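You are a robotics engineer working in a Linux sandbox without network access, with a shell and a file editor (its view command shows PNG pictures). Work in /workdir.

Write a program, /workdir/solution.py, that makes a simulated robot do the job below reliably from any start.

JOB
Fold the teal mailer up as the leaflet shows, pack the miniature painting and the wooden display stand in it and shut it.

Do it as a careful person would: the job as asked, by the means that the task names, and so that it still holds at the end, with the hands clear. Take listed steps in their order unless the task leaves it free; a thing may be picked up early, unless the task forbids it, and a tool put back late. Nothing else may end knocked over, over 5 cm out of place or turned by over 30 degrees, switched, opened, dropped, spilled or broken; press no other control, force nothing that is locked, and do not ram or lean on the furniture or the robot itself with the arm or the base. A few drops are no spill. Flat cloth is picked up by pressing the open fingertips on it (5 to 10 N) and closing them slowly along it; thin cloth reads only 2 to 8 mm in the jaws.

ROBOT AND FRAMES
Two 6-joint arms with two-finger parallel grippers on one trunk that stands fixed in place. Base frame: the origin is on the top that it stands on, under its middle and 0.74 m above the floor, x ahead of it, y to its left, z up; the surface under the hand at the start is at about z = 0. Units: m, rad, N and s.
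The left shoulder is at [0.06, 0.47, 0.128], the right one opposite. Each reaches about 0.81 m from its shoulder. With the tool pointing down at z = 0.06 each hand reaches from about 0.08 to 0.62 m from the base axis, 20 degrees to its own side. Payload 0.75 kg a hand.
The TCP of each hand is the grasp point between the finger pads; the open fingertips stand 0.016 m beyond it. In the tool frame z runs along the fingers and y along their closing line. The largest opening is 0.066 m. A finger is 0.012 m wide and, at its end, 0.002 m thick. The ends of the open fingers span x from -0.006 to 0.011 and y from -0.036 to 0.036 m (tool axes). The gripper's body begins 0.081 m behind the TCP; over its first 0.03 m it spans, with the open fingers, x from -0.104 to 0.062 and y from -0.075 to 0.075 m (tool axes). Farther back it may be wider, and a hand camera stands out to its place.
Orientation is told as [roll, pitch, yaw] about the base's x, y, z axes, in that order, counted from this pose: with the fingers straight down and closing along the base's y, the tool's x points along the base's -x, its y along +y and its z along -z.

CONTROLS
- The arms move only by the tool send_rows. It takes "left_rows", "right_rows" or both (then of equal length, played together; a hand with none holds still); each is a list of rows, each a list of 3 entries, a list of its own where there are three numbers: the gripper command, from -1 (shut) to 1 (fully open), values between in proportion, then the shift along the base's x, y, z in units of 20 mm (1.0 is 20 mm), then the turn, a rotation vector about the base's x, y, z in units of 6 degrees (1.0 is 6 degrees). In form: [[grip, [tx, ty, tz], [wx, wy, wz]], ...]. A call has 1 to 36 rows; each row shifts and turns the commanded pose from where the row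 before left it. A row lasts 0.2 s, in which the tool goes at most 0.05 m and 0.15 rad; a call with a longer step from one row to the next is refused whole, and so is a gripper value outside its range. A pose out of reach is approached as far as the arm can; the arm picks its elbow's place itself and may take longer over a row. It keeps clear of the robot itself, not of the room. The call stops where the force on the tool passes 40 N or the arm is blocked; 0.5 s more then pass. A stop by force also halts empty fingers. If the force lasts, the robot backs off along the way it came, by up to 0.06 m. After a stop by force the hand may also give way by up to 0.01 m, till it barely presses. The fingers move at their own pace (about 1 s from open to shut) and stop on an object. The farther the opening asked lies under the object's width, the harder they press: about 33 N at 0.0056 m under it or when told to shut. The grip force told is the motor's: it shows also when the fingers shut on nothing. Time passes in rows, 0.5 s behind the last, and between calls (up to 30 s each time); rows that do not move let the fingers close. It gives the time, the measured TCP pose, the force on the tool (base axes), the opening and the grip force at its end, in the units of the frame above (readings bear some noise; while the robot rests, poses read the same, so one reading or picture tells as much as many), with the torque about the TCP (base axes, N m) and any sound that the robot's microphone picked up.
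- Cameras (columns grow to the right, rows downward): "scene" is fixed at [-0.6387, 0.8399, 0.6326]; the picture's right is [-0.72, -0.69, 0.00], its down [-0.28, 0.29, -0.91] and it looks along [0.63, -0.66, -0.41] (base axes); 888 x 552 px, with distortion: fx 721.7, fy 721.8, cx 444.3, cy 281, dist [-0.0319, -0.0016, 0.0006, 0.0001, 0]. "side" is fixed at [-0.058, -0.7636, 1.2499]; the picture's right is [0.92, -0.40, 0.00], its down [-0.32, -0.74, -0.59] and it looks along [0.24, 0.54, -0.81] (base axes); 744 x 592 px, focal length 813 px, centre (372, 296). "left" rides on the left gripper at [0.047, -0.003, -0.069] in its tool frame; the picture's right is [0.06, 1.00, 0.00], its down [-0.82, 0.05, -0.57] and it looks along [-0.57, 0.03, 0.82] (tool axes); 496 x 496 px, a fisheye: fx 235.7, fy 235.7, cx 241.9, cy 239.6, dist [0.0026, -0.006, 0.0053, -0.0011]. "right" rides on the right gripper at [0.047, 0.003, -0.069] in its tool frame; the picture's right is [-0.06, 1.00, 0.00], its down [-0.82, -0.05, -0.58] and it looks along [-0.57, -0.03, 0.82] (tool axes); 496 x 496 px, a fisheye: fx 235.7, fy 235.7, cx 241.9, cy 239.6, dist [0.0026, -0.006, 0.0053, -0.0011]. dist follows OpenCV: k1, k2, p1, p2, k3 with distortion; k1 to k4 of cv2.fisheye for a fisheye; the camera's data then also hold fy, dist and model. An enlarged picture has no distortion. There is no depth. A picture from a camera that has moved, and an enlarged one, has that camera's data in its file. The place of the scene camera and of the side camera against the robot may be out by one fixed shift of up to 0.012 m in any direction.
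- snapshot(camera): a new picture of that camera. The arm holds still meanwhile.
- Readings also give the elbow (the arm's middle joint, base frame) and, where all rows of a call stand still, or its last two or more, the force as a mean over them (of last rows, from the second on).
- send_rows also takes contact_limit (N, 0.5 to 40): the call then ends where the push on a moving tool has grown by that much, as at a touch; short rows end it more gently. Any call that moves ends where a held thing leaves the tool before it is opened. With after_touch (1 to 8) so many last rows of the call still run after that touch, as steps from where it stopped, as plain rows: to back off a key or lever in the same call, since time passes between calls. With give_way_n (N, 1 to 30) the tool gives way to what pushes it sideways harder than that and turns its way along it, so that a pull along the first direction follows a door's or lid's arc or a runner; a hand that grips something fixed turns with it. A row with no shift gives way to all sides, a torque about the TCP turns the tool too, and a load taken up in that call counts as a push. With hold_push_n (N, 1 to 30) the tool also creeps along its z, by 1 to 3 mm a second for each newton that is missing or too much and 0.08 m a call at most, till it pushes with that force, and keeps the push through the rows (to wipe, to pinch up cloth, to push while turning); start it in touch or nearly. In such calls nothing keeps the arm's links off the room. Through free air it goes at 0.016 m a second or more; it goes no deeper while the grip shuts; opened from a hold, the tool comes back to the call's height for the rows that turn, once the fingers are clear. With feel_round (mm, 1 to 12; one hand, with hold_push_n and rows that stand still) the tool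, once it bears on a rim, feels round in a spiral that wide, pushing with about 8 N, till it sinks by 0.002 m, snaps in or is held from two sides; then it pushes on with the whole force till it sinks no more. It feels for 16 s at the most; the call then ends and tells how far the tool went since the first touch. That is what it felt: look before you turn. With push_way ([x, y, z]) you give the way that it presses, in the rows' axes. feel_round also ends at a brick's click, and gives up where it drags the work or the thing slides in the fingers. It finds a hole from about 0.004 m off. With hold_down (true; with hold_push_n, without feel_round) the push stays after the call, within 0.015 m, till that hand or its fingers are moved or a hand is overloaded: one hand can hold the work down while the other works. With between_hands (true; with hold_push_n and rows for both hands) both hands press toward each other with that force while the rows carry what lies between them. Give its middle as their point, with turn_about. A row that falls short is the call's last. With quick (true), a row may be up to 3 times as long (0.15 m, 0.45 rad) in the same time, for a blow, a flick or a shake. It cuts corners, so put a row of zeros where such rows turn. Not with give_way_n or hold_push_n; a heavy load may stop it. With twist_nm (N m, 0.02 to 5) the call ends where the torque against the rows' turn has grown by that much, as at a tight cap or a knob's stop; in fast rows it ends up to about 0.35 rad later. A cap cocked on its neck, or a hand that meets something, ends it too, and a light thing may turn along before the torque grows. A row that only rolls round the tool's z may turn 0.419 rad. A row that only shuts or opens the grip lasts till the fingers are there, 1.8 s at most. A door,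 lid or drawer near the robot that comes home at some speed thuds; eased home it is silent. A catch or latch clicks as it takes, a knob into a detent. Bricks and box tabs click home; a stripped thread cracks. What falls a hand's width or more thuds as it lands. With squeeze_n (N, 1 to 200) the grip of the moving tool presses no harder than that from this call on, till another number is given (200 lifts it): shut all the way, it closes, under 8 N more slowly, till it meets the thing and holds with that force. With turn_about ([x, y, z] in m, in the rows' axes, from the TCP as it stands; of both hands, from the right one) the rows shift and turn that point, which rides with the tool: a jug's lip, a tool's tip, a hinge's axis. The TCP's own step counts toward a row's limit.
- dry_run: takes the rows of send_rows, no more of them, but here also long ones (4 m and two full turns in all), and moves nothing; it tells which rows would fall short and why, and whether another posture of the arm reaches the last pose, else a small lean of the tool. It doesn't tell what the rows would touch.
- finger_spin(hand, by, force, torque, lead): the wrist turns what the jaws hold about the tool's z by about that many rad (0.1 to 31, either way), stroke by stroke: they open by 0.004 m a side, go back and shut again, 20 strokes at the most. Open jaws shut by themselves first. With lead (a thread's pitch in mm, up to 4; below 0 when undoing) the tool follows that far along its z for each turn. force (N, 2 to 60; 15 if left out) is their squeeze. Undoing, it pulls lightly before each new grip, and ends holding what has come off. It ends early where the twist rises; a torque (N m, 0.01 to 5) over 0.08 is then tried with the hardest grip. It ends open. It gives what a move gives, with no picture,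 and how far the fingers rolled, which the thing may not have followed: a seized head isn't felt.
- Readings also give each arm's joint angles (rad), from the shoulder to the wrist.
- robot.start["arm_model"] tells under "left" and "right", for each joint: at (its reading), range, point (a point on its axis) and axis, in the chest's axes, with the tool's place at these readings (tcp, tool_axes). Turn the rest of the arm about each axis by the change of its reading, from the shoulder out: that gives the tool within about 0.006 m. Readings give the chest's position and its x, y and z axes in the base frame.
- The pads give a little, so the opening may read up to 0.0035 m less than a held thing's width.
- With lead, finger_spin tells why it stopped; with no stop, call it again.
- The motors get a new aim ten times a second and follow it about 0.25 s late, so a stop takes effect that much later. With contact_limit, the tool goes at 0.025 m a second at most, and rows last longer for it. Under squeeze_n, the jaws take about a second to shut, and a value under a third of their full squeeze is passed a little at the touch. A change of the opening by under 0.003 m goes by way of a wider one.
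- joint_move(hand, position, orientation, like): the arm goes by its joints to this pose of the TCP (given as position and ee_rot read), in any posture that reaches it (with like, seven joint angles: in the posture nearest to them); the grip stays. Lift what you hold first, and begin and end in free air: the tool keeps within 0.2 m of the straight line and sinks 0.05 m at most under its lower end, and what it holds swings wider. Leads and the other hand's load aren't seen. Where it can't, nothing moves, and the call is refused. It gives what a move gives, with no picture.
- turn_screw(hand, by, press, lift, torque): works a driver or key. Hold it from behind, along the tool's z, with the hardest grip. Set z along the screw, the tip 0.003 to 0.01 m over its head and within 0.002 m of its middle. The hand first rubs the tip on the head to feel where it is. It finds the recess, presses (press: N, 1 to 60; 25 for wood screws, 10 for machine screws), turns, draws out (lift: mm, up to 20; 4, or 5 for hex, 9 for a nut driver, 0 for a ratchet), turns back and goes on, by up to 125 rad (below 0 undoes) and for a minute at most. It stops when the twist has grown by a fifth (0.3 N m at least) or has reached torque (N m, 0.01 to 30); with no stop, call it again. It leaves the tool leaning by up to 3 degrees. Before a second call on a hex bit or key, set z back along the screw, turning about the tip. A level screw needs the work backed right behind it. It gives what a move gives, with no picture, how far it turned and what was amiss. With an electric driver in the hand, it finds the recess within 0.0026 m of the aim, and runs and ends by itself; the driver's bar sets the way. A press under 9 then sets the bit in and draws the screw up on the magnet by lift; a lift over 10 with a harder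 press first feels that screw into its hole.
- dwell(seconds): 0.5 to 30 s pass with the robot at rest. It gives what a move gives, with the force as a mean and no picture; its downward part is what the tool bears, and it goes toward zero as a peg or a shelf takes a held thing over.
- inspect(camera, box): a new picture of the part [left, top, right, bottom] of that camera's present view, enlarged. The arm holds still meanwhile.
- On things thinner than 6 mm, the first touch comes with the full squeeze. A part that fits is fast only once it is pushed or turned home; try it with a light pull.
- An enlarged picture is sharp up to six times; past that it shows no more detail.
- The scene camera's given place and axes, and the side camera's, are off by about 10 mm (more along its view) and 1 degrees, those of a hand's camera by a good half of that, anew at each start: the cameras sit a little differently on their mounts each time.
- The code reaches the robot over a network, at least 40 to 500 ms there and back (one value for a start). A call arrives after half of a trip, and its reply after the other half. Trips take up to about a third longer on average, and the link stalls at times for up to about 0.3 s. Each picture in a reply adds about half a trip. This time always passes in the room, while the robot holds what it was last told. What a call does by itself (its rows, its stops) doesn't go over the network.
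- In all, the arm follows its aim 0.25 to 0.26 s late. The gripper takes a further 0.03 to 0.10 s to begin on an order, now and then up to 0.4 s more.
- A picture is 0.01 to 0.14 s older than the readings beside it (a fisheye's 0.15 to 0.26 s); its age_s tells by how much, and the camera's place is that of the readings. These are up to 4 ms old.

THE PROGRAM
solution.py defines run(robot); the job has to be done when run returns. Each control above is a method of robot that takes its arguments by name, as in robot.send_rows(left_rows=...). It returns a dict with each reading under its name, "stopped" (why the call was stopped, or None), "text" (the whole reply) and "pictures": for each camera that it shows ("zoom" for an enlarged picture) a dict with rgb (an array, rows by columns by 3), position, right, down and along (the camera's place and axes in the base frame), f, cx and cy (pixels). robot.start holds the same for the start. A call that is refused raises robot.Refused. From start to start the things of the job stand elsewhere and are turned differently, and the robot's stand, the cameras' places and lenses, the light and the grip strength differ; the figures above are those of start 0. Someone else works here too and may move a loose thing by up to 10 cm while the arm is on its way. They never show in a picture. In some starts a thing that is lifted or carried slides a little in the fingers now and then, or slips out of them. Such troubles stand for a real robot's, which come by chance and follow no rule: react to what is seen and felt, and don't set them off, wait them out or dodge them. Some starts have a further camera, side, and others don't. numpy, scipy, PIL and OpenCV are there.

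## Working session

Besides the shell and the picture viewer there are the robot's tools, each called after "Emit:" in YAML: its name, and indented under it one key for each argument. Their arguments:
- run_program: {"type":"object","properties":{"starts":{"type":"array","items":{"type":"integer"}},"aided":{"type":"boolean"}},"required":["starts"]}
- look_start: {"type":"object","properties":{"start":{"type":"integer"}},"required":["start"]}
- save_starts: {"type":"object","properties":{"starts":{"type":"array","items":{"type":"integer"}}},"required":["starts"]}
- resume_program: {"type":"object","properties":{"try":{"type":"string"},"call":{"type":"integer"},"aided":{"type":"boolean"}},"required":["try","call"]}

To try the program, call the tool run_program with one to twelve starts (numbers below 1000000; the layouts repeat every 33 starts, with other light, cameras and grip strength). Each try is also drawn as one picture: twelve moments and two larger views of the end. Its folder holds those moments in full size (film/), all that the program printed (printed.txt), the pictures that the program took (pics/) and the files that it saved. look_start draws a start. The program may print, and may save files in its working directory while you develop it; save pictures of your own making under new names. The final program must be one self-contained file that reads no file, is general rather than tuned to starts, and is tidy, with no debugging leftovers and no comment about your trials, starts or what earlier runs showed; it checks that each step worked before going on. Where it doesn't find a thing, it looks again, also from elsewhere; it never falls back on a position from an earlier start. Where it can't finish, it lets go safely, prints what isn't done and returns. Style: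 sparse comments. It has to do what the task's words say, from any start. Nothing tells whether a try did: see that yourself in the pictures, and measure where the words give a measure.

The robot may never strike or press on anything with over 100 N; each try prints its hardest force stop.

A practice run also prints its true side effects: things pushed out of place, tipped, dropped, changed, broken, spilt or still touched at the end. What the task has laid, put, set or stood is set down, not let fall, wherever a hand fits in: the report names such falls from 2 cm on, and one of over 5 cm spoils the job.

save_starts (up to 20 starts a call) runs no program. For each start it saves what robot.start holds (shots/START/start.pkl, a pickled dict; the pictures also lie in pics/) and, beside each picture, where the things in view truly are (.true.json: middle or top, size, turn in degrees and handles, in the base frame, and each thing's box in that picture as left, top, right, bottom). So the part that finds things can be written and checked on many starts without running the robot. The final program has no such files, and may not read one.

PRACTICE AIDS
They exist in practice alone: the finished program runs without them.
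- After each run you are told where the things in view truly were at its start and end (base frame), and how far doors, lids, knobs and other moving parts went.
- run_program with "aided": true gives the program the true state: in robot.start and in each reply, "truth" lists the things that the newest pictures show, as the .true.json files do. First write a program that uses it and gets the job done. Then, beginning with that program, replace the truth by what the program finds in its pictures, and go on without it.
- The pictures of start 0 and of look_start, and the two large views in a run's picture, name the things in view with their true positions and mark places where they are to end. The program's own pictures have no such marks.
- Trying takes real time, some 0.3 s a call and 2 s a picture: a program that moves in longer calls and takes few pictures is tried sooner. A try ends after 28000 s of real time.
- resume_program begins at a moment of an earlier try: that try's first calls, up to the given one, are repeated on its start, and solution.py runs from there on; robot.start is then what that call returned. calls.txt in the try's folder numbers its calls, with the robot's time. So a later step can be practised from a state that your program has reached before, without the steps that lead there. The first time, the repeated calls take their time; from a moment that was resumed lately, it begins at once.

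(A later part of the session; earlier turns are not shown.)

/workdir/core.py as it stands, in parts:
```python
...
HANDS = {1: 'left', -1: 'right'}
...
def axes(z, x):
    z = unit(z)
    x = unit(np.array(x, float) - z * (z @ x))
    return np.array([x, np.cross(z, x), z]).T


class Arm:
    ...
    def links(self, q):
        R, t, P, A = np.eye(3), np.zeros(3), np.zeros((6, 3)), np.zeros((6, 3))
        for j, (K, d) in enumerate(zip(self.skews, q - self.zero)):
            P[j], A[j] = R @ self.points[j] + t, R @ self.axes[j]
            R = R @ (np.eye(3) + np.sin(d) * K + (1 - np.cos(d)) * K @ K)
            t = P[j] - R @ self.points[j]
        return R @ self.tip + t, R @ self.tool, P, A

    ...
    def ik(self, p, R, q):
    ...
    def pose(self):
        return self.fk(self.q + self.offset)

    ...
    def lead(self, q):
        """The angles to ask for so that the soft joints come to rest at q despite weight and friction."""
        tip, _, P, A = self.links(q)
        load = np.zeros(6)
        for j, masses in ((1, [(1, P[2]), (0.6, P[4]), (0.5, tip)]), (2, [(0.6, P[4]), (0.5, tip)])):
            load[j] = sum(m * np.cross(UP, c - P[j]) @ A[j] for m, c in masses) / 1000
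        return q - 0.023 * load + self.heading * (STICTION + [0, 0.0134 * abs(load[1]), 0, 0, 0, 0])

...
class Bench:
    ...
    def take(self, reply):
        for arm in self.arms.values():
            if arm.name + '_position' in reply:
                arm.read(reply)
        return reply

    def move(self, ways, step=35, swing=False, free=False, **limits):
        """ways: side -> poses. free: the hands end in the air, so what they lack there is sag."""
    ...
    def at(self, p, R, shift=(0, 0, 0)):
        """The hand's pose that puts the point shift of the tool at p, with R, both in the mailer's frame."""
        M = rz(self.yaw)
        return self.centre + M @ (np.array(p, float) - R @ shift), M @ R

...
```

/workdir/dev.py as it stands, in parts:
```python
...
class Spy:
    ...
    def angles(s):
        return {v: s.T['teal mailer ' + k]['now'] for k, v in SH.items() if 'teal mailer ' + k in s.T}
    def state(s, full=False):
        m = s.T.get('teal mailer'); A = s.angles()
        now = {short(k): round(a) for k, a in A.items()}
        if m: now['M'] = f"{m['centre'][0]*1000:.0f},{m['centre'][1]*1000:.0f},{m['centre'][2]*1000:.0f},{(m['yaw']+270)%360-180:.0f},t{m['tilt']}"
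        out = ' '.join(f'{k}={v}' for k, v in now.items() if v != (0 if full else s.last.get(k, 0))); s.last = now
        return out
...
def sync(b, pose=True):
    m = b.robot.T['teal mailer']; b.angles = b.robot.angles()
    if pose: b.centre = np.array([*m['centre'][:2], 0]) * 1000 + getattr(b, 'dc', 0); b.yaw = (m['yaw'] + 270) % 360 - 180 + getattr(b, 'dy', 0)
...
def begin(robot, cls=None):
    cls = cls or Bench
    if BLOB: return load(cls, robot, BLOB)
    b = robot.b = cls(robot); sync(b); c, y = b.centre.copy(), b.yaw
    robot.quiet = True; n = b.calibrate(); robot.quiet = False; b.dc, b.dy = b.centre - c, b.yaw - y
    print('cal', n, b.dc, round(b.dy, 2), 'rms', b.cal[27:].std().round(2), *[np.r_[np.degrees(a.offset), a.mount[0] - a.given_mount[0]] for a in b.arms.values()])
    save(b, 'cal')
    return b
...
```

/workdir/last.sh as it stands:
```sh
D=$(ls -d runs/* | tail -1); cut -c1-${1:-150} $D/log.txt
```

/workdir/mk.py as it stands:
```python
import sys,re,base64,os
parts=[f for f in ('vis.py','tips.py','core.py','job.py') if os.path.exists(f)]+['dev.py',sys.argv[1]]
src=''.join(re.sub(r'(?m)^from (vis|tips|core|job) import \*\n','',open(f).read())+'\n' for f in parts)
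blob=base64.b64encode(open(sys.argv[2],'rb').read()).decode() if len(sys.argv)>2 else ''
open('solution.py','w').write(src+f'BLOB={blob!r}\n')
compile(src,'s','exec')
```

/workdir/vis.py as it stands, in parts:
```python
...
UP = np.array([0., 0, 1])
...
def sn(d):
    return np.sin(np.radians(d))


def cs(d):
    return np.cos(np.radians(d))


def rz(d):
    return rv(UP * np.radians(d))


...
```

```bash
cd /workdir && cat > e6.py <<'EOF'
def finger(R,d,w=66): return np.array([0,np.sign(R[:,1]@d)*w/2,0])
def main(robot):
    b=begin(robot); robot.quiet=True
    def hold(s,u,v,RH,z=-6):
        b.move({s:(*b.at((u,v,60),RH),-1)},swing=True,free=True)
        b.move({s:b.at((u,v,12),RH)},step=15,free=True)
        b.move({s:b.at((u,v,z),RH)},step=4); print('hold',b.arms[s].force,robot.state())
    def attempt(s,edge,d,t,r,lean,low,comp,name,angs=(2,5,10,16,24)):
        A=b.arms[s]
        sync(b); d=np.array([*d,0.]); e=np.array([*edge,0.]); t=np.array([*t,0.])
        z=d*sn(lean)-cs(lean)*UP; R=axes(z,t)
        P=lambda s,h: b.at(e+d*s+UP*(h+0.4),R,finger(R,-d))
        def now():
            x=(A.pose[0]-P(0,0)[0])@rz(b.yaw); return f"({x@d:.1f},{x[2]:.1f}|{-A.force@rz(b.yaw)@d:.0f},{A.force[2]:.0f}|{','.join(str(robot.angles()[k]) for k in name)})"
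        b.move({s:P(-4,30)},swing=True,free=True); b.move({s:P(-4,8)},step=10,free=True)
        b.move({s:P(-4,low)},step=3); out=now()
        b.move({s:P(comp,low)},step=3); out+=now()
        for a in angs:
            b.move({s:P(comp*cs(a)+r-r*cs(a),low+(r-comp)*sn(a))},step=3); out+=now()
        b.move({s:P(-8,(r-comp)*sn(a))})
        print(f'lean {lean} low {low} comp {comp}:',out,robot.state())
        b.move({s:P(-8,50)})
    b.move({-1:b.at((-60,-200,80),axes((0,0,-1),(0,1,0)))},swing=True,free=True)
    hold(1,35,-65,axes((-0.25,-0.3,-1),(-1,0,0)),-7)
    attempt(-1,(-130,-70),(1,0),(0,1),63,10,0,14,['front'])
    attempt(-1,(-130,-70),(1,0),(0,1),63,18,0,18,['front'])
EOF
python3 mk.py e6.py runs/020_start23/cal.pkl
```

```text
(no output)
```

Emit:
resume_program:
  try: "020_start23"
  call: 20
  aided: true

```text
start 23: the program ran to its end; ended at 37 s after 4 calls; force stops 0; side effects: mailer is still touched; picture: runs/024_start23/film.png
truly, at the start (base frame, m): teal mailer middle [0.217, 0.042, 0.002], turned -84.0 degrees; miniature painting middle [0.35, 0.441, 0.008], turned 47.0 degrees; teal mailer inside top [0.221, 0.042, 0.003], turned -84.0 degrees; wooden display stand middle [0.066, -0.298, 0.008], turned -8.0 degrees; teal mailer right back ear middle [0.326, -0.083, 0.002], turned to 0.0 degrees (shut 90.0, open 0.0); teal mailer right lid wing middle [0.423, -0.059, 0.002], turned to 0.0 degrees (shut 90.0, open 0.0); teal mailer right outer wall middle [0.23, -0.098, 0.002], turned to 0.0 degrees (shut 90.0, open 0.0); teal mailer right wall top middle [0.233, -0.132, 0.002], turned to 0.0 degrees (shut 90.0, open 0.0); teal mailer back wall middle [0.314, 0.051, 0.002], turned to -0.0 degrees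 (shut 90.0, open 0.0); teal mailer right inner wall middle [0.237, -0.166, 0.002], turned to 0.0 degrees (shut 90.0, open 0.0); orange colour block middle [0.338, -0.24, 0.008], turned -7.0 degrees; teal mailer lid middle [0.41, 0.06, 0.002], turned to -0.0 degrees (shut 90.0, open 0.0); teal mailer right front ear middle [0.133, -0.102, 0.002], turned to -0.0 degrees (shut 90.0, open 0.0); teal mailer left back ear middle [0.3, 0.185, 0.002], turned to 0.0 degrees (shut 90.0, open 0.0); teal mailer tuck flap middle [0.503, 0.069, 0.002], turned to -0.0 degrees (shut 90.0, open 0.0); teal mailer left outer wall middle [0.203, 0.181, 0.002], turned to 0.0 degrees (shut 90.0, open 0.0)
truly, at the end (base frame, m): teal mailer middle [0.217, 0.039, 0.002], turned -84.0 degrees; miniature painting middle [0.35, 0.441, 0.008], turned 47.0 degrees; teal mailer inside top [0.221, 0.039, 0.003], turned -84.0 degrees; wooden display stand middle [0.066, -0.298, 0.008], turned -8.0 degrees; teal mailer back wall middle [0.315, 0.048, 0.002], turned to 0.0 degrees (shut 90.0, open 0.0); teal mailer right outer wall middle [0.231, -0.101, 0.002], turned to 0.0 degrees (shut 90.0, open 0.0); teal mailer right back ear middle [0.327, -0.086, 0.002], turned to 0.0 degrees (shut 90.0, open 0.0); teal mailer right inner wall middle [0.238, -0.17, 0.002], turned to -0.0 degrees (shut 90.0, open 0.0); teal mailer right wall top middle [0.234, -0.135, 0.002], turned to 0.0 degrees (shut 90.0, open 0.0); teal mailer right front ear middle [0.134, -0.105, 0.002], turned to 0.0 degrees (shut 90.0, open 0.0); teal mailer front wall middle [0.12, 0.029, 0.002], turned to 0.0 degrees (shut 90.0, open 0.0); teal mailer lid middle [0.411, 0.057, 0.002], turned to 0.0 degrees (shut 90.0, open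 0.0); teal mailer right lid wing middle [0.424, -0.062, 0.002], turned to 0.0 degrees (shut 90.0, open 0.0); orange colour block middle [0.338, -0.24, 0.008], turned -7.0 degrees; teal mailer left back ear middle [0.301, 0.182, 0.002], turned to 0.0 degrees (shut 90.0, open 0.0); teal mailer left outer wall middle [0.204, 0.178, 0.002], turned to 0.1 degrees (shut 90.0, open 0.0)
truly, parts that move: teal mailer right back ear turns from 90 (shut) to 0 (open) degrees: 0 at the start, 0 to 0 on the way, 0 at the end; teal mailer right lid wing turns from 90 (shut) to 0 (open) degrees: 0 at the start, 0 to 0 on the way, 0 at the end; teal mailer right outer wall turns from 90 (shut) to 0 (open) degrees: 0 at the start, 0 to 0 on the way, 0 at the end; teal mailer right wall top turns from 90 (shut) to 0 (open) degrees: 0 at the start, 0 to 0 on the way, 0 at the end; teal mailer back wall turns from 90 (shut) to 0 (open) degrees: -0 at the start, -0 to -0 on the way, 0 at the end; teal mailer right inner wall turns from 90 (shut) to 0 (open) degrees: 0 at the start, 0 to 0 on the way, -0 at the end; teal mailer lid turns from 90 (shut) to 0 (open) degrees: -0 at the start, -0 to -0 on the way, 0 at the end; teal mailer right front ear turns from 90 (shut) to 0 (open) degrees: -0 at the start, -0 to -0 on the way, 0 at the end
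```

```bash
cd /workdir && sh last.sh 300
```

```text
hold [-2.1  7.2 16.6] M=217,39,2,6,t0
    ~~~~~~^^^^^^^^^^^^^^^^^^^^^^^^^^^^^^^^^^^
  File "solution.py", line 439, in move
    plans = {s: self.arms[s].plan(way if isinstance(way, list) else [way], step, swing) for s, way in ways.items()}
                ~~~~~~~~~~~~~~~~~^^^^^^^^^^^^^^^^^^^^^^^^^^^^^^^^^^^^^^^^^^^^^^^^^^^^^^
  File "solution.py", line 397, in plan
    raise Stuck(f'the {self.name} hand does not reach {p1.round()}')
<run_path>.Stuck: the right hand does not reach [124. -40.  36.]
```

```bash
cd /workdir && sed -i 's/(1,0),(0,1),63/(1,0),(0,-1),63/; s/axes((0,0,-1),(0,1,0))/axes((0,0,-1),(0,-1,0))/' e6.py && python3 mk.py e6.py runs/020_start23/cal.pkl
```

```text
(no output)
```

Emit:
resume_program:
  try: "020_start23"
  call: 20
  aided: true

```text
start 23: the program ran to its end; ended at 66 s after 26 calls; force stops 0; side effects: mailer is still touched; picture: runs/025_start23/film.png
truly, at the start (base frame, m): teal mailer middle [0.217, 0.042, 0.002], turned -84.0 degrees; miniature painting middle [0.35, 0.441, 0.008], turned 47.0 degrees; teal mailer inside top [0.221, 0.042, 0.003], turned -84.0 degrees; wooden display stand middle [0.066, -0.298, 0.008], turned -8.0 degrees; teal mailer right back ear middle [0.326, -0.083, 0.002], turned to 0.0 degrees (shut 90.0, open 0.0); teal mailer right lid wing middle [0.423, -0.059, 0.002], turned to 0.0 degrees (shut 90.0, open 0.0); teal mailer right outer wall middle [0.23, -0.098, 0.002], turned to 0.0 degrees (shut 90.0, open 0.0); teal mailer right wall top middle [0.233, -0.132, 0.002], turned to 0.0 degrees (shut 90.0, open 0.0); teal mailer back wall middle [0.314, 0.051, 0.002], turned to -0.0 degrees (shut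 90.0, open 0.0); teal mailer right inner wall middle [0.237, -0.166, 0.002], turned to 0.0 degrees (shut 90.0, open 0.0); orange colour block middle [0.338, -0.24, 0.008], turned -7.0 degrees; teal mailer lid middle [0.41, 0.06, 0.002], turned to -0.0 degrees (shut 90.0, open 0.0); teal mailer right front ear middle [0.133, -0.102, 0.002], turned to -0.0 degrees (shut 90.0, open 0.0); teal mailer left back ear middle [0.3, 0.185, 0.002], turned to 0.0 degrees (shut 90.0, open 0.0); teal mailer tuck flap middle [0.503, 0.069, 0.002], turned to -0.0 degrees (shut 90.0, open 0.0); teal mailer left outer wall middle [0.203, 0.181, 0.002], turned to 0.0 degrees (shut 90.0, open 0.0)
truly, at the end (base frame, m): teal mailer middle [0.219, 0.037, 0.002], turned -85.0 degrees; miniature painting middle [0.35, 0.441, 0.008], turned 47.0 degrees; teal mailer inside top [0.223, 0.038, 0.003], turned -85.0 degrees; wooden display stand middle [0.066, -0.298, 0.008], turned -8.0 degrees; teal mailer back wall middle [0.316, 0.047, 0.002], turned to 0.0 degrees (shut 90.0, open 0.0); teal mailer right outer wall middle [0.232, -0.102, 0.002], turned to 0.0 degrees (shut 90.0, open 0.0); teal mailer right back ear middle [0.328, -0.088, 0.002], turned to 0.0 degrees (shut 90.0, open 0.0); teal mailer front wall middle [0.121, 0.028, 0.002], turned to -0.0 degrees (shut 90.0, open 0.0); teal mailer right front ear middle [0.135, -0.106, 0.002], turned to 0.0 degrees (shut 90.0, open 0.0); teal mailer right wall top middle [0.235, -0.137, 0.002], turned to -0.0 degrees (shut 90.0, open 0.0); teal mailer right inner wall middle [0.239, -0.171, 0.002], turned to -0.0 degrees (shut 90.0, open 0.0); teal mailer lid middle [0.412, 0.056, 0.002], turned to -0.0 degrees (shut 90.0, open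 0.0); teal mailer right lid wing middle [0.425, -0.064, 0.002], turned to 0.0 degrees (shut 90.0, open 0.0); teal mailer left back ear middle [0.302, 0.181, 0.002], turned to 0.0 degrees (shut 90.0, open 0.0); teal mailer left outer wall middle [0.205, 0.177, 0.002], turned to 0.1 degrees (shut 90.0, open 0.0); teal mailer left front ear middle [0.11, 0.162, 0.002], turned to -0.0 degrees (shut 90.0, open 0.0)
truly, parts that move: teal mailer right back ear turns from 90 (shut) to 0 (open) degrees: 0 at the start, 0 to 0 on the way, 0 at the end; teal mailer right lid wing turns from 90 (shut) to 0 (open) degrees: 0 at the start, 0 to 0 on the way, 0 at the end; teal mailer right outer wall turns from 90 (shut) to 0 (open) degrees: 0 at the start, 0 to 0 on the way, 0 at the end; teal mailer right wall top turns from 90 (shut) to 0 (open) degrees: 0 at the start, 0 to 0 on the way, -0 at the end; teal mailer back wall turns from 90 (shut) to 0 (open) degrees: -0 at the start, -0 to -0 on the way, 0 at the end; teal mailer right inner wall turns from 90 (shut) to 0 (open) degrees: 0 at the start, 0 to 0 on the way, -0 at the end; teal mailer lid turns from 90 (shut) to 0 (open) degrees: -0 at the start, -0 to -0 on the way, -0 at the end; teal mailer right front ear turns from 90 (shut) to 0 (open) degrees: -0 at the start, -0 to -0 on the way, 0 at the end
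```

```bash
cd /workdir && sh last.sh 300
```

```text
hold [-0.4  4.8 17.1] M=218,38,2,6,t0
lean 10 low 0 comp 14: (-3.7,0.2|0,2|0.0)(1.6,-0.5|7,4|0.0)(1.7,-0.4|5,-3|0.2)(1.8,1.6|5,-4|2.0)(2.0,4.5|5,-5|5.0)(20.3,12.8|0,-3|0.2)(20.6,19.8|-0,-3|0.2) M=219,37,2,5,t0
lean 18 low 0 comp 18: (-3.0,3.1|1,2|0.2)(19.4,3.0|1,1|-0.0)(19.3,4.1|-0,-2|-0.0)(20.5,7.3|0,-3|-0.0)(20.2,10.8|1,-3|-0.0)(21.0,15.2|-1,-3|-0.0)(23.0,21.1|-0,-3|-0.0) 
```

```bash
cd /workdir && cat > e7.py <<'EOF'
def finger(R,d,w=66): return np.array([0,np.sign(R[:,1]@d)*w/2,0])
def main(robot):
    b=begin(robot); robot.quiet=True
    def hold(s,u,v,RH,z=-6):
        b.move({s:(*b.at((u,v,60),RH),-1)},swing=True,free=True)
        b.move({s:b.at((u,v,12),RH)},step=15,free=True)
        b.move({s:b.at((u,v,z),RH)},step=4); print('hold',b.arms[s].force,robot.state())
    def attempt(s,edge,d,t,r,lean,low,comp,name,angs=(2,5,8,12,16,20,24,30)):
        A=b.arms[s]
        sync(b); d=np.array([*d,0.]); e=np.array([*edge,0.]); t=np.array([*t,0.])
        z=d*sn(lean)-cs(lean)*UP; R=axes(z,t)
        P=lambda s,h: b.at(e+d*s+UP*(h+0.4),R,finger(R,-d))
        def now():
            x=(A.pose[0]-P(0,0)[0])@rz(b.yaw); return f"({x@d:.1f},{x[2]:.1f}|{-A.force@rz(b.yaw)@d:.0f},{A.force[2]:.0f}|{','.join(str(robot.angles()[k]) for k in name)})"
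        b.move({s:P(-5,30)},swing=True,free=True); b.move({s:P(-5,8)},step=10,free=True)
        b.move({s:P(-5,low)},step=3); out=now()
        b.move({s:P(comp,low)},step=3); out+=now()
        for a in angs:
            b.move({s:P(comp+r-r*cs(a),low+r*sn(a))},step=3); out+=now()
        b.move({s:P(-8,r*sn(a))})
        print(f'lean {lean} low {low} comp {comp}:',out,robot.state())
        b.move({s:P(-8,50)})
    b.move({-1:b.at((-60,-200,80),axes((0,0,-1),(0,-1,0)))},swing=True,free=True)
    hold(1,45,-65,axes((-0.3,-0.3,-1),(-1,0,0)),-13)
    attempt(-1,(-130,-70),(1,0),(0,-1),63,10,0,30,['front'])
    b.move({1:b.at((45,-60,60),axes((-0.3,-0.3,-1),(-1,0,0)))}); b.move({1:b.at((45,150,100),axes((0,0,-1),(-1,0,0)))})
    # one hand: squeeze and roll about the finger on the hinge
    sync(b); s=1; A=b.arms[s]; d=np.array([1.,0,0]); t=np.array([0,1.,0])
    def Q(a,z,u=-67.):
        R=axes(d*sn(3-a)-UP*cs(3-a),t); return b.at((u,70,z),R,finger(R,d))
    b.move({s:(*Q(0,30),1)},swing=True,free=True); b.move({s:Q(0,10)},step=10,free=True)
    robot.quiet=False
    b.move({s:Q(0,-7)},step=4)
    b.move({s:(*Q(0,-7),0.5)},squeeze_n=15)
    for a in (3,6,10,15,20,26,33,40): b.move({s:Q(a,-7)},step=3)
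    b.move({s:(*Q(a,-7),1)}); b.move({s:Q(a,30,-80)})
EOF
python3 mk.py e7.py runs/020_start23/cal.pkl
```

```text
(no output)
```

Emit:
resume_program:
  try: "020_start23"
  call: 20
  aided: true

```text
start 23: the program ran to its end; ended at 79 s after 34 calls; force stops 0; side effects: none; picture: runs/026_start23/film.png
truly, at the start (base frame, m): teal mailer middle [0.217, 0.042, 0.002], turned -84.0 degrees; miniature painting middle [0.35, 0.441, 0.008], turned 47.0 degrees; teal mailer inside top [0.221, 0.042, 0.003], turned -84.0 degrees; wooden display stand middle [0.066, -0.298, 0.008], turned -8.0 degrees; teal mailer right back ear middle [0.326, -0.083, 0.002], turned to 0.0 degrees (shut 90.0, open 0.0); teal mailer right lid wing middle [0.423, -0.059, 0.002], turned to 0.0 degrees (shut 90.0, open 0.0); teal mailer right outer wall middle [0.23, -0.098, 0.002], turned to 0.0 degrees (shut 90.0, open 0.0); teal mailer right wall top middle [0.233, -0.132, 0.002], turned to 0.0 degrees (shut 90.0, open 0.0); teal mailer back wall middle [0.314, 0.051, 0.002], turned to -0.0 degrees (shut 90.0, open 0.0); teal mailer right inner wall middle [0.237, -0.166, 0.002], turned to 0.0 degrees (shut 90.0, open 0.0); orange colour block middle [0.338, -0.24, 0.008], turned -7.0 degrees; teal mailer lid middle [0.41, 0.06, 0.002], turned to -0.0 degrees (shut 90.0, open 0.0); teal mailer right front ear middle [0.133, -0.102, 0.002], turned to -0.0 degrees (shut 90.0, open 0.0); teal mailer left back ear middle [0.3, 0.185, 0.002], turned to 0.0 degrees (shut 90.0, open 0.0); teal mailer tuck flap middle [0.503, 0.069, 0.002], turned to -0.0 degrees (shut 90.0, open 0.0); teal mailer left outer wall middle [0.203, 0.181, 0.002], turned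 to 0.0 degrees (shut 90.0, open 0.0)
truly, at the end (base frame, m): teal mailer middle [0.223, 0.04, 0.002], turned -86.0 degrees; miniature painting middle [0.35, 0.441, 0.008], turned 47.0 degrees; teal mailer inside top [0.227, 0.04, 0.003], turned -86.0 degrees; wooden display stand middle [0.066, -0.298, 0.008], turned -8.0 degrees; teal mailer right front ear middle [0.136, -0.101, 0.002], turned to 0.1 degrees (shut 90.0, open 0.0); teal mailer front wall middle [0.126, 0.033, 0.002], turned to 0.0 degrees (shut 90.0, open 0.0); teal mailer left front ear middle [0.118, 0.168, 0.002], turned to 0.0 degrees (shut 90.0, open 0.0); teal mailer left outer wall middle [0.214, 0.18, 0.002], turned to 0.0 degrees (shut 90.0, open 0.0); teal mailer right outer wall middle [0.233, -0.1, 0.002], turned to 0.1 degrees (shut 90.0, open 0.0); teal mailer left wall top middle [0.211, 0.214, 0.002], turned to -0.0 degrees (shut 90.0, open 0.0); teal mailer right wall top middle [0.235, -0.135, 0.002], turned to -0.0 degrees (shut 90.0, open 0.0); teal mailer left inner wall middle [0.209, 0.249, 0.002], turned to -0.0 degrees (shut 90.0, open 0.0); teal mailer right inner wall middle [0.238, -0.169, 0.002], turned to -0.0 degrees (shut 90.0, open 0.0); teal mailer left back ear middle [0.311, 0.181, 0.002], turned to 0.2 degrees (shut 90.0, open 0.0); teal mailer back wall middle [0.321, 0.047, 0.002], turned to 0.0 degrees (shut 90.0, open 0.0); teal mailer right back ear middle [0.329, -0.088, 0.002], turned to 0.1 degrees (shut 90.0, open 0.0)
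truly, parts that move: teal mailer right back ear turns from 90 (shut) to 0 (open) degrees: 0 at the start, 0 to 0.1 on the way, 0.1 at the end; teal mailer right lid wing turns from 90 (shut) to 0 (open) degrees: 0 at the start, 0 to 0 on the way, 0 at the end; teal mailer right outer wall turns from 90 (shut) to 0 (open) degrees: 0 at the start, 0 to 0.6 on the way, 0.1 at the end; teal mailer right wall top turns from 90 (shut) to 0 (open) degrees: 0 at the start, 0 to 0 on the way, -0 at the end; teal mailer back wall turns from 90 (shut) to 0 (open) degrees: -0 at the start, -0 to 3.3 on the way, 0 at the end; teal mailer right inner wall turns from 90 (shut) to 0 (open) degrees: 0 at the start, 0 to 0 on the way, -0 at the end; teal mailer lid turns from 90 (shut) to 0 (open) degrees: -0 at the start, -0 to -0 on the way, -0 at the end; teal mailer right front ear turns from 90 (shut) to 0 (open) degrees: -0 at the start, -0 to 0.1 on the way, 0.1 at the end
```

```bash
cd /workdir && sh last.sh 400
```

```text
hold [-1.7  6.6 22.2] M=218,36,2,6,t0
lean 10 low 0 comp 30: (-5.3,0.3|0,1|0.0)(4.6,-0.9|10,2|-0.0)(5.5,-0.1|9,-3|0.9)(6.2,2.6|8,-4|3.5)(6.4,4.7|8,-5|5.2)(6.8,8.7|8,-4|7.9)(7.3,12.9|8,-5|8.9)(8.1,17.4|10,-6|9.7)(8.7,21.2|8,-5|10.5)(42.4,31.0|0,-3|-0.0) M=225,37,2,4,t0
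23 L[-70 78 44] e[30 8 53] F[0 2 0] w66 M=223,40,2,4,t0  left hand out of reach, approached as far as the arm can: row 1 (row 1: the arm would meet the other arm; short by 0.049 m and 0.14 rad)
24 L[-70 78 44] e[30 8 53] F[-1 1 1] w54  
25 L[-70 73 52] e[30 3 59] F[-1 4 -1] w50  
26 L[-70 73 55] e[30 3 60] F[-2 2 0] w50  
27 L[-69 75 53] e[31 5 56] F[-1 4 -1] w50  
28 L[-68 76 56] e[31 6 56] F[-1 5 0] w50  
29 L[-67 75 59] e[31 5 57] F[-1 3 0] w50  
30 L[-67 76 63] e[31 6 57] F[-1 3 0] w50  
31 L[-64 76 67] e[31 6 57] F[-2 4 1] w50  
32 L[-61 76 70] e[32 6 57] F[-3 3 0] w50  
33 L[-62 76 70] e[32 6 57] F[1 -1 1] w65  
34 L[-75 75 106] e[31 5 56] F[0 -1 -3] w65  
```

```bash
cd /workdir && cat > e8.py <<'EOF'
def finger(R,d,w=66): return np.array([0,np.sign(R[:,1]@d)*w/2,0])
def main(robot):
    b=begin(robot); robot.quiet=True
    b.move({-1:b.at((-20,-250,120),axes((0,0,-1),(0,-1,0)))},swing=True,free=True)
    sync(b); s=1; A=b.arms[s]; d=np.array([1.,0,0]); t=np.array([0,1.,0])
    def Q(a,z,u=-67.,w=66):
        R=axes(d*sn(3-a)-UP*cs(3-a),t); return b.at((u,70,z),R,finger(R,d,w))
    b.move({s:(*Q(0,30),1)},swing=True,free=True); b.move({s:Q(0,10)},step=10,free=True)
    robot.quiet=False
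    b.move({s:Q(0,2)},step=4)
    b.move({s:Q(0,-15)},step=4)
    b.move({s:(*Q(0,-15),0.5)},squeeze_n=15)
    for a in (3,6,10,15,20,26,33,40): b.move({s:Q(a,-15)},step=3)
    b.move({s:(*Q(a,-15),1)}); b.move({s:Q(a,30,-80)})
EOF
python3 mk.py e8.py runs/020_start23/cal.pkl
```

```text
(no output)
```

Emit:
resume_program:
  try: "020_start23"
  call: 20
  aided: true

```text
start 23: the program ran to its end; ended at 59 s after 16 calls; force stops 4, the hardest at 47 N; side effects: none; picture: runs/027_start23/film.png
truly, at the start (base frame, m): teal mailer middle [0.217, 0.042, 0.002], turned -84.0 degrees; miniature painting middle [0.35, 0.441, 0.008], turned 47.0 degrees; teal mailer inside top [0.221, 0.042, 0.003], turned -84.0 degrees; wooden display stand middle [0.066, -0.298, 0.008], turned -8.0 degrees; teal mailer right back ear middle [0.326, -0.083, 0.002], turned to 0.0 degrees (shut 90.0, open 0.0); teal mailer right lid wing middle [0.423, -0.059, 0.002], turned to 0.0 degrees (shut 90.0, open 0.0); teal mailer right outer wall middle [0.23, -0.098, 0.002], turned to 0.0 degrees (shut 90.0, open 0.0); teal mailer right wall top middle [0.233, -0.132, 0.002], turned to 0.0 degrees (shut 90.0, open 0.0); teal mailer back wall middle [0.314, 0.051, 0.002], turned to -0.0 degrees (shut 90.0, open 0.0); teal mailer right inner wall middle [0.237, -0.166, 0.002], turned to 0.0 degrees (shut 90.0, open 0.0); orange colour block middle [0.338, -0.24, 0.008], turned -7.0 degrees; teal mailer lid middle [0.41, 0.06, 0.002], turned to -0.0 degrees (shut 90.0, open 0.0); teal mailer right front ear middle [0.133, -0.102, 0.002], turned to -0.0 degrees (shut 90.0, open 0.0); teal mailer left back ear middle [0.3, 0.185, 0.002], turned to 0.0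 degrees (shut 90.0, open 0.0); teal mailer tuck flap middle [0.503, 0.069, 0.002], turned to -0.0 degrees (shut 90.0, open 0.0); teal mailer left outer wall middle [0.203, 0.181, 0.002], turned to 0.0 degrees (shut 90.0, open 0.0)
truly, at the end (base frame, m): teal mailer middle [0.218, 0.04, 0.002], turned -84.0 degrees; miniature painting middle [0.35, 0.441, 0.008], turned 47.0 degrees; teal mailer inside top [0.222, 0.041, 0.003], turned -84.0 degrees; wooden display stand middle [0.066, -0.298, 0.008], turned -8.0 degrees; teal mailer front wall middle [0.121, 0.03, 0.002], turned to 0.0 degrees (shut 90.0, open 0.0); teal mailer left front ear middle [0.108, 0.164, 0.002], turned to 0.1 degrees (shut 90.0, open 0.0); teal mailer left outer wall middle [0.204, 0.179, 0.002], turned to 0.0 degrees (shut 90.0, open 0.0); teal mailer right inner wall middle [0.24, -0.168, 0.002], turned to -0.0 degrees (shut 90.0, open 0.0); teal mailer right wall top middle [0.237, -0.134, 0.002], turned to -0.0 degrees (shut 90.0, open 0.0); teal mailer left wall top middle [0.2, 0.214, 0.002], turned to -0.0 degrees (shut 90.0, open 0.0); teal mailer right outer wall middle [0.233, -0.099, 0.002], turned to 0.0 degrees (shut 90.0, open 0.0); orange colour block middle [0.338, -0.24, 0.008], turned -7.0 degrees; teal mailer left inner wall middle [0.197, 0.248, 0.002], turned to -0.0 degrees (shut 90.0, open 0.0); teal mailer right front ear middle [0.136, -0.104, 0.002], turned to 0.0 degrees (shut 90.0, open 0.0); teal mailer right back ear middle [0.329, -0.084, 0.002], turned to 0.1 degrees (shut 90.0, open 0.0); teal mailer left back ear middle [0.301, 0.184, 0.002], turned to 0.0 degrees (shut 90.0, open 0.0)
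truly, parts that move: teal mailer right back ear turns from 90 (shut) to 0 (open) degrees: 0 at the start, 0 to 0.1 on the way, 0.1 at the end; teal mailer right lid wing turns from 90 (shut) to 0 (open) degrees: 0 at the start, 0 to 0 on the way, 0 at the end; teal mailer right outer wall turns from 90 (shut) to 0 (open) degrees: 0 at the start, 0 to 0.1 on the way, 0 at the end; teal mailer right wall top turns from 90 (shut) to 0 (open) degrees: 0 at the start, 0 to 0 on the way, -0 at the end; teal mailer back wall turns from 90 (shut) to 0 (open) degrees: -0 at the start, -0.1 to -0 on the way, -0.1 at the end; teal mailer right inner wall turns from 90 (shut) to 0 (open) degrees: 0 at the start, 0 to 0 on the way, -0 at the end; teal mailer lid turns from 90 (shut) to 0 (open) degrees: -0 at the start, -0 to -0 on the way, -0 at the end; teal mailer right front ear turns from 90 (shut) to 0 (open) degrees: -0 at the start, -0 to -0 on the way, 0 at the end
```

```bash
cd /workdir && sh last.sh 200
```

```text
4 L[-100 70 3] e[0 0 2] F[1 2 13] w66 M=217,42,2,6,t0 
5 L[-100 70 3] e[0 0 19] F[0 3 0] w66  stopped in row 5 (left hand): the force on the tool passed its limit at 47 N (the readings are from after the stop); the commanded pose is now the measured one
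6 L[-103 69 2] e[-3 -1 19] F[0 3 0] w56 M=215,42,2,6,t0 stopped in row 1 (left hand): the force on the tool passed its limit at 47 N (the readings are from after the stop); the commanded pose is now t
7 L[-104 66 4] e[-4 -4 19] F[1 2 -1] w53 M=217,41,2,6,t0 stopped in row 6 (left hand): the force on the tool passed its limit at 45 N (the readings are from after the stop); the commanded pose is now 
8 L[-103 64 5] e[-3 -6 18] F[-3 11 35] w49 M=217,40,2,6,t0 
9 L[-103 63 5] e[-3 -7 16] F[0 -1 2] w50 M=218,40,2,6,t0 stopped in row 1 (left hand): the force on the tool passed its limit at 43 N (the readings are from after the stop); the commanded pose is now 
10 L[-101 62 9] e[-2 -8 17] F[-1 10 23] w49  
11 L[-101 62 11] e[-2 -8 16] F[-2 8 22] w48  
12 L[-99 62 14] e[-2 -8 16] F[-2 8 21] w48  
13 L[-98 62 17] e[-3 -8 15] F[-2 5 19] w48  
14 L[-96 62 19] e[-3 -8 14] F[-3 4 16] w48  
15 L[-102 61 25] e[-9 -9 20] F[-2 3 10] w65 M=218,39,2,6,t0 
16 L[-106 68 53] e[1 -2 3] F[1 0 -3] w66 M=218,40,2,6,t0 
```

```bash
cd /workdir && cat > e9.py <<'EOF'
def main(robot):
    b=begin(robot); robot.quiet=True; D=[]; rg=np.random.default_rng(0)
    def rec():
        r=b.take(robot.dwell(seconds=0.5))
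        for s,a in b.arms.items(): D.append((s,a.ik(*a.sent,a.aim),a.q.copy(),a.force.copy(),np.array(r[a.name+'_moment']),a.links(a.q),a.lead(a.aim)-a.aim))
    for (u,v,lean,turn) in [(0,120,(0,0),0),(100,130,(0.3,-0.4),60),(-60,130,(0,-0.6),90),(180,110,(0.5,0),-30)]:
        P=lambda x,y,z:{s:(*b.at((u+x,s*(v+y),z),axes((lean[0],s*lean[1],-1),(-cs(turn),-s*sn(turn),0))),-1) for s in HANDS}
        b.move(P(0,0,50),swing=True,free=True); rec(); b.move(P(0,0,10),step=10,free=True); rec()
        for x,y,z in [(0,0,0),(0,0,-4),(8,0,-5),(-8,0,-5),(0,8,-5),(0,-6,-4),(0,0,40)]:
            b.move(P(x,y,z),step=5 if z<10 else 20); rec()
    pickle.dump(D,open('stiff.pkl','wb'))
EOF
python3 mk.py e9.py runs/020_start23/cal.pkl
```

```text
(no output)
```

Emit:
resume_program:
  try: "020_start23"
  call: 20
  aided: true

```text
start 23: the program ran to its end; ended at 122 s after 72 calls; force stops 0; side effects: none; picture: runs/028_start23/film.png
truly, at the start (base frame, m): teal mailer middle [0.217, 0.042, 0.002], turned -84.0 degrees; miniature painting middle [0.35, 0.441, 0.008], turned 47.0 degrees; teal mailer inside top [0.221, 0.042, 0.003], turned -84.0 degrees; wooden display stand middle [0.066, -0.298, 0.008], turned -8.0 degrees; teal mailer right back ear middle [0.326, -0.083, 0.002], turned to 0.0 degrees (shut 90.0, open 0.0); teal mailer right lid wing middle [0.423, -0.059, 0.002], turned to 0.0 degrees (shut 90.0, open 0.0); teal mailer right outer wall middle [0.23, -0.098, 0.002], turned to 0.0 degrees (shut 90.0, open 0.0); teal mailer right wall top middle [0.233, -0.132, 0.002], turned to 0.0 degrees (shut 90.0, open 0.0); teal mailer back wall middle [0.314, 0.051, 0.002], turned to -0.0 degrees (shut 90.0, open 0.0);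 teal mailer right inner wall middle [0.237, -0.166, 0.002], turned to 0.0 degrees (shut 90.0, open 0.0); orange colour block middle [0.338, -0.24, 0.008], turned -7.0 degrees; teal mailer lid middle [0.41, 0.06, 0.002], turned to -0.0 degrees (shut 90.0, open 0.0); teal mailer right front ear middle [0.133, -0.102, 0.002], turned to -0.0 degrees (shut 90.0, open 0.0); teal mailer left back ear middle [0.3, 0.185, 0.002], turned to 0.0 degrees (shut 90.0, open 0.0); teal mailer tuck flap middle [0.503, 0.069, 0.002], turned to -0.0 degrees (shut 90.0, open 0.0); teal mailer left outer wall middle [0.203, 0.181, 0.002], turned to 0.0 degrees (shut 90.0, open 0.0)
truly, at the end (base frame, m): teal mailer middle [0.206, 0.039, 0.002], turned -84.0 degrees; miniature painting middle [0.35, 0.441, 0.008], turned 47.0 degrees; teal mailer inside top [0.21, 0.04, 0.003], turned -84.0 degrees; wooden display stand middle [0.066, -0.298, 0.008], turned -8.0 degrees; teal mailer left lid wing middle [0.389, 0.18, 0.002], turned to 0.0 degrees (shut 90.0, open 0.0); teal mailer right lid wing middle [0.414, -0.06, 0.002], turned to 0.0 degrees (shut 90.0, open 0.0); teal mailer right back ear middle [0.317, -0.085, 0.002], turned to 0.0 degrees (shut 90.0, open 0.0); teal mailer left back ear middle [0.289, 0.184, 0.002], turned to 0.1 degrees (shut 90.0, open 0.0); teal mailer lid middle [0.4, 0.06, 0.002], turned to 0.0 degrees (shut 90.0, open 0.0); teal mailer back wall middle [0.304, 0.05, 0.002], turned to -0.0 degrees (shut 90.0, open 0.0); teal mailer tuck flap middle [0.492, 0.069, 0.002], turned to 0.1 degrees (shut 90.0, open 0.0); blue colour block middle [0.538, 0.22, 0.008], turned -177.0 degrees; teal mailer right outer wall middle [0.221, -0.1, 0.002], turned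 to -0.0 degrees (shut 90.0, open 0.0); teal mailer left outer wall middle [0.192, 0.179, 0.002], turned to 0.0 degrees (shut 90.0, open 0.0); teal mailer right wall top middle [0.225, -0.134, 0.002], turned to 0.5 degrees (shut 90.0, open 0.0); orange colour block middle [0.338, -0.24, 0.008], turned -7.0 degrees
truly, parts that move: teal mailer right back ear turns from 90 (shut) to 0 (open) degrees: 0 at the start, -0.1 to 0 on the way, 0 at the end; teal mailer right lid wing turns from 90 (shut) to 0 (open) degrees: 0 at the start, 0 to 0.1 on the way, 0 at the end; teal mailer right outer wall turns from 90 (shut) to 0 (open) degrees: 0 at the start, 0 to 0 on the way, -0 at the end; teal mailer right wall top turns from 90 (shut) to 0 (open) degrees: 0 at the start, 0 to 0.5 on the way, 0.5 at the end; teal mailer back wall turns from 90 (shut) to 0 (open) degrees: -0 at the start, -0 to -0 on the way, -0 at the end; teal mailer right inner wall turns from 90 (shut) to 0 (open) degrees: 0 at the start, 0 to 0 on the way, -0 at the end; teal mailer lid turns from 90 (shut) to 0 (open) degrees: -0 at the start, -0 to -0 on the way, 0 at the end; teal mailer right front ear turns from 90 (shut) to 0 (open) degrees: -0 at the start, -0 to -0 on the way, 0 at the end
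```

```bash
cd /workdir && sh last.sh 200; cat > t12.py <<'EOF'
import pickle,glob,numpy as np
np.set_printoptions(precision=3,suppress=True,linewidth=200)
D=pickle.load(open(sorted(glob.glob('runs/*/stiff.pkl'))[-1],'rb'))
T=[];E=[];G=[]
for s,qc,q,F,M,(tip,R,P,A),ld in D:
    tcp=tip-R@np.array([4,0,15.5])
    T.append(np.cross(A,tcp-P)@F/1000+A@M); E.append(q-qc)
    load=np.zeros(6)
    for j, masses in ((1, [(1, P[2]), (0.6, P[4]), (0.5, tip)]), (2, [(0.6, P[4]), (0.5, tip)])):
        load[j] = sum(m * np.cross([0,0,1], c - P[j]) @ A[j] for m, c in masses) / 1000
    G.append(load)
T,E,G=map(np.array,(T,E,G)); S=np.array([d[0] for d in D])
for s in (1,-1):
  for j in range(6):
    m=S==s; X=np.c_[T[m,j],G[m,j],np.ones(m.sum())]; c=np.linalg.lstsq(X,E[m,j],rcond=None)[0]
    print(s,j,'k',round(1/c[0],1),c[1:],'rms mrad',round(1000*(X@c-E[m,j]).std(),2),'range',T[m,j].min().round(2),T[m,j].max().round(2),'E',(1000*E[m,j].std()).round(1))
EOF
python3 t12.py
```

```text
1 0 k 73.7 [0.    0.003] rms mrad 4.04 range -1.47 1.74 E 10.7
1 1 k 217.6 [ 0.031 -0.001] rms mrad 7.08 range -8.56 1.29 E 15.5
1 2 k 253.2 [ 0.117 -0.027] rms mrad 3.06 range -5.25 2.32 E 8.8
1 3 k 260.6 [ 0.    -0.001] rms mrad 14.68 range -0.68 0.8 E 14.7
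1 4 k 166.3 [0.    0.003] rms mrad 5.35 range -1.67 4.94 E 10.1
1 5 k 10.6 [0.    0.005] rms mrad 15.73 range -0.1 0.07 E 16.1
-1 0 k 77.6 [0.    0.002] rms mrad 5.0 range -1.05 1.67 E 9.1
-1 1 k 217.1 [0.01  0.014] rms mrad 7.66 range -8.01 1.84 E 15.2
-1 2 k 212.0 [ 0.054 -0.007] rms mrad 3.24 range -4.63 2.09 E 9.1
-1 3 k 37.9 [0.    0.004] rms mrad 7.84 range -0.55 0.6 E 10.2
-1 4 k 234.7 [0. 0.] rms mrad 6.15 range -1.57 4.01 E 8.1
-1 5 k -22.1 [ 0.    -0.004] rms mrad 9.91 range -0.07 0.07 E 10.1
```

```bash
cd /workdir && sed -i 's/T.append(np.cross(A,tcp-P)@F\/1000+A@M)/T.append(np.cross(A,tip-P)@F\/1000)/' t12.py && cat >> t12.py <<'EOF'
for d,e,t in list(zip(D,E,T))[:18:2]+list(zip(D,E,T))[36:54:2]: print(d[3].round(0),d[4].round(2),(1000*e).round(0),t.round(2))
EOF
python3 t12.py
```

```text
1 0 k 77.6 [0.    0.003] rms mrad 4.11 range -1.51 1.82 E 10.7
1 1 k 222.9 [ 0.03  -0.001] rms mrad 7.24 range -8.71 1.41 E 15.5
1 2 k 260.6 [ 0.11  -0.025] rms mrad 2.92 range -5.27 2.49 E 8.8
1 3 k 268.2 [ 0.    -0.001] rms mrad 14.68 range -0.72 0.74 E 14.7
1 4 k 180.1 [0.    0.003] rms mrad 5.92 range -1.83 5.04 E 10.1
1 5 k 10.0 [0.    0.005] rms mrad 15.94 range -0.08 0.04 E 16.1
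-1 0 k 85.2 [0.    0.002] rms mrad 5.38 range -1.2 1.72 E 9.1
-1 1 k 223.2 [0.009 0.014] rms mrad 7.97 range -8.22 2.04 E 15.2
-1 2 k 225.0 [ 0.053 -0.007] rms mrad 3.17 range -4.73 2.35 E 9.1
-1 3 k 44.7 [0.    0.004] rms mrad 8.13 range -0.63 0.64 E 10.2
-1 4 k 278.6 [0.    0.001] rms mrad 6.57 range -1.77 4.26 E 8.1
-1 5 k 81.0 [ 0.    -0.003] rms mrad 10.08 range -0.07 0.03 E 10.1
[-1.  3. -1.] [-0.06 -0.05 -0.03] [-2.  4. 12. -0. -5.  4.] [-0.05  0.51  1.29 -0.03  0.63 -0.01]
[1. 1. 1.] [ 0.09  0.06 -0.01] [ 1.  4. -2. -3.  8.  7.] [-0.49 -0.48 -0.32 -0.24  0.01 -0.  ]
[-3.  5. 21.] [0.18 0.25 0.01] [ 3. -4. -8. -2. 20.  8.] [ 0.13 -6.51 -2.56  0.06  1.21 -0.02]
[-4.  9. 29.] [0.25 0.28 0.  ] [  3. -14. -10.  -2.  30.   7.] [-0.2  -8.71 -2.59 -0.1   2.16 -0.04]
[-14.  19.  32.] [0.2  0.3  0.02] [ 24. -23.  11.  11.  31.   5.] [ 1.53 -8.18  2.1   0.74  5.04 -0.08]
[ 2.  5. 16.] [ 0.2   0.17 -0.05] [-18.   0.  -6.  -6.  12. -13.] [-1.51 -5.03 -2.25 -0.72  0.73 -0.02]
[-0. -8.  8.] [0.04 0.11 0.04] [ 14.   3. -11.   2.  -2.   8.] [ 1.14 -3.64 -4.7   0.54 -1.53  0.03]
[-9. 21. 29.] [ 0.14  0.22 -0.02] [ -4. -21.  14.   0.  30.  -5.] [-0.33 -7.26  2.49 -0.16  4.93 -0.08]
[-0. -1. -3.] [-0.11 -0.1  -0.03] [ 5. 25. 13. -1. -6.  5.] [ 0.19  1.08  0.48  0.1  -0.21  0.  ]
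[ 2. -4. -2.] [ 0.12  0.04 -0.04] [ -2.  16.   0. -12.   6.   8.] [-0.41  0.14 -1.11 -0.01 -0.67  0.01]
[ 0. -1.  1.] [ 0.01  0.07 -0.06] [ 2.  3. -0.  9.  1. -5.] [-0.08 -0.41 -0.69  0.04 -0.2   0.  ]
[-3.  8. 17.] [ 0.02  0.13 -0.09] [  6. -16.   0.  39.   5. -32.] [ 0.39 -4.41 -1.06  0.08  0.5  -0.01]
[-4. 16. 26.] [ 0.02  0.08 -0.09] [  6. -27.  -1.  44.   5. -38.] [ 0.01 -6.33 -0.56  0.04  0.59 -0.01]
[-10.  17.  24.] [-0.04  0.07  0.04] [ 32. -29.   4. -31.   7.  41.] [ 1.6  -5.46  1.34 -0.05  1.87 -0.03]
[ 5. -0. 11.] [-0.04  0.03 -0.09] [-15.  -5. -16. -27.  -2.  29.] [-1.49 -3.67 -3.84  0.18 -1.2   0.02]
[-0. -7.  8.] [-0.14 -0.05  0.02] [ 17.  -4. -18. -17.  -5.  27.] [ 0.76 -3.5  -5.27  0.35  0.13 -0.  ]
[-3. 18. 22.] [ 0.08  0.15 -0.06] [ -3. -24.   5.  -0.   7.   4.] [-0.46 -5.1   1.43 -0.1   0.48 -0.01]
[-1. -1. -4.] [-0.08 -0.03  0.09] [  7.  18.  14.  10.  -6. -11.] [ 0.3   1.14  1.04 -0.02  0.35 -0.  ]
```

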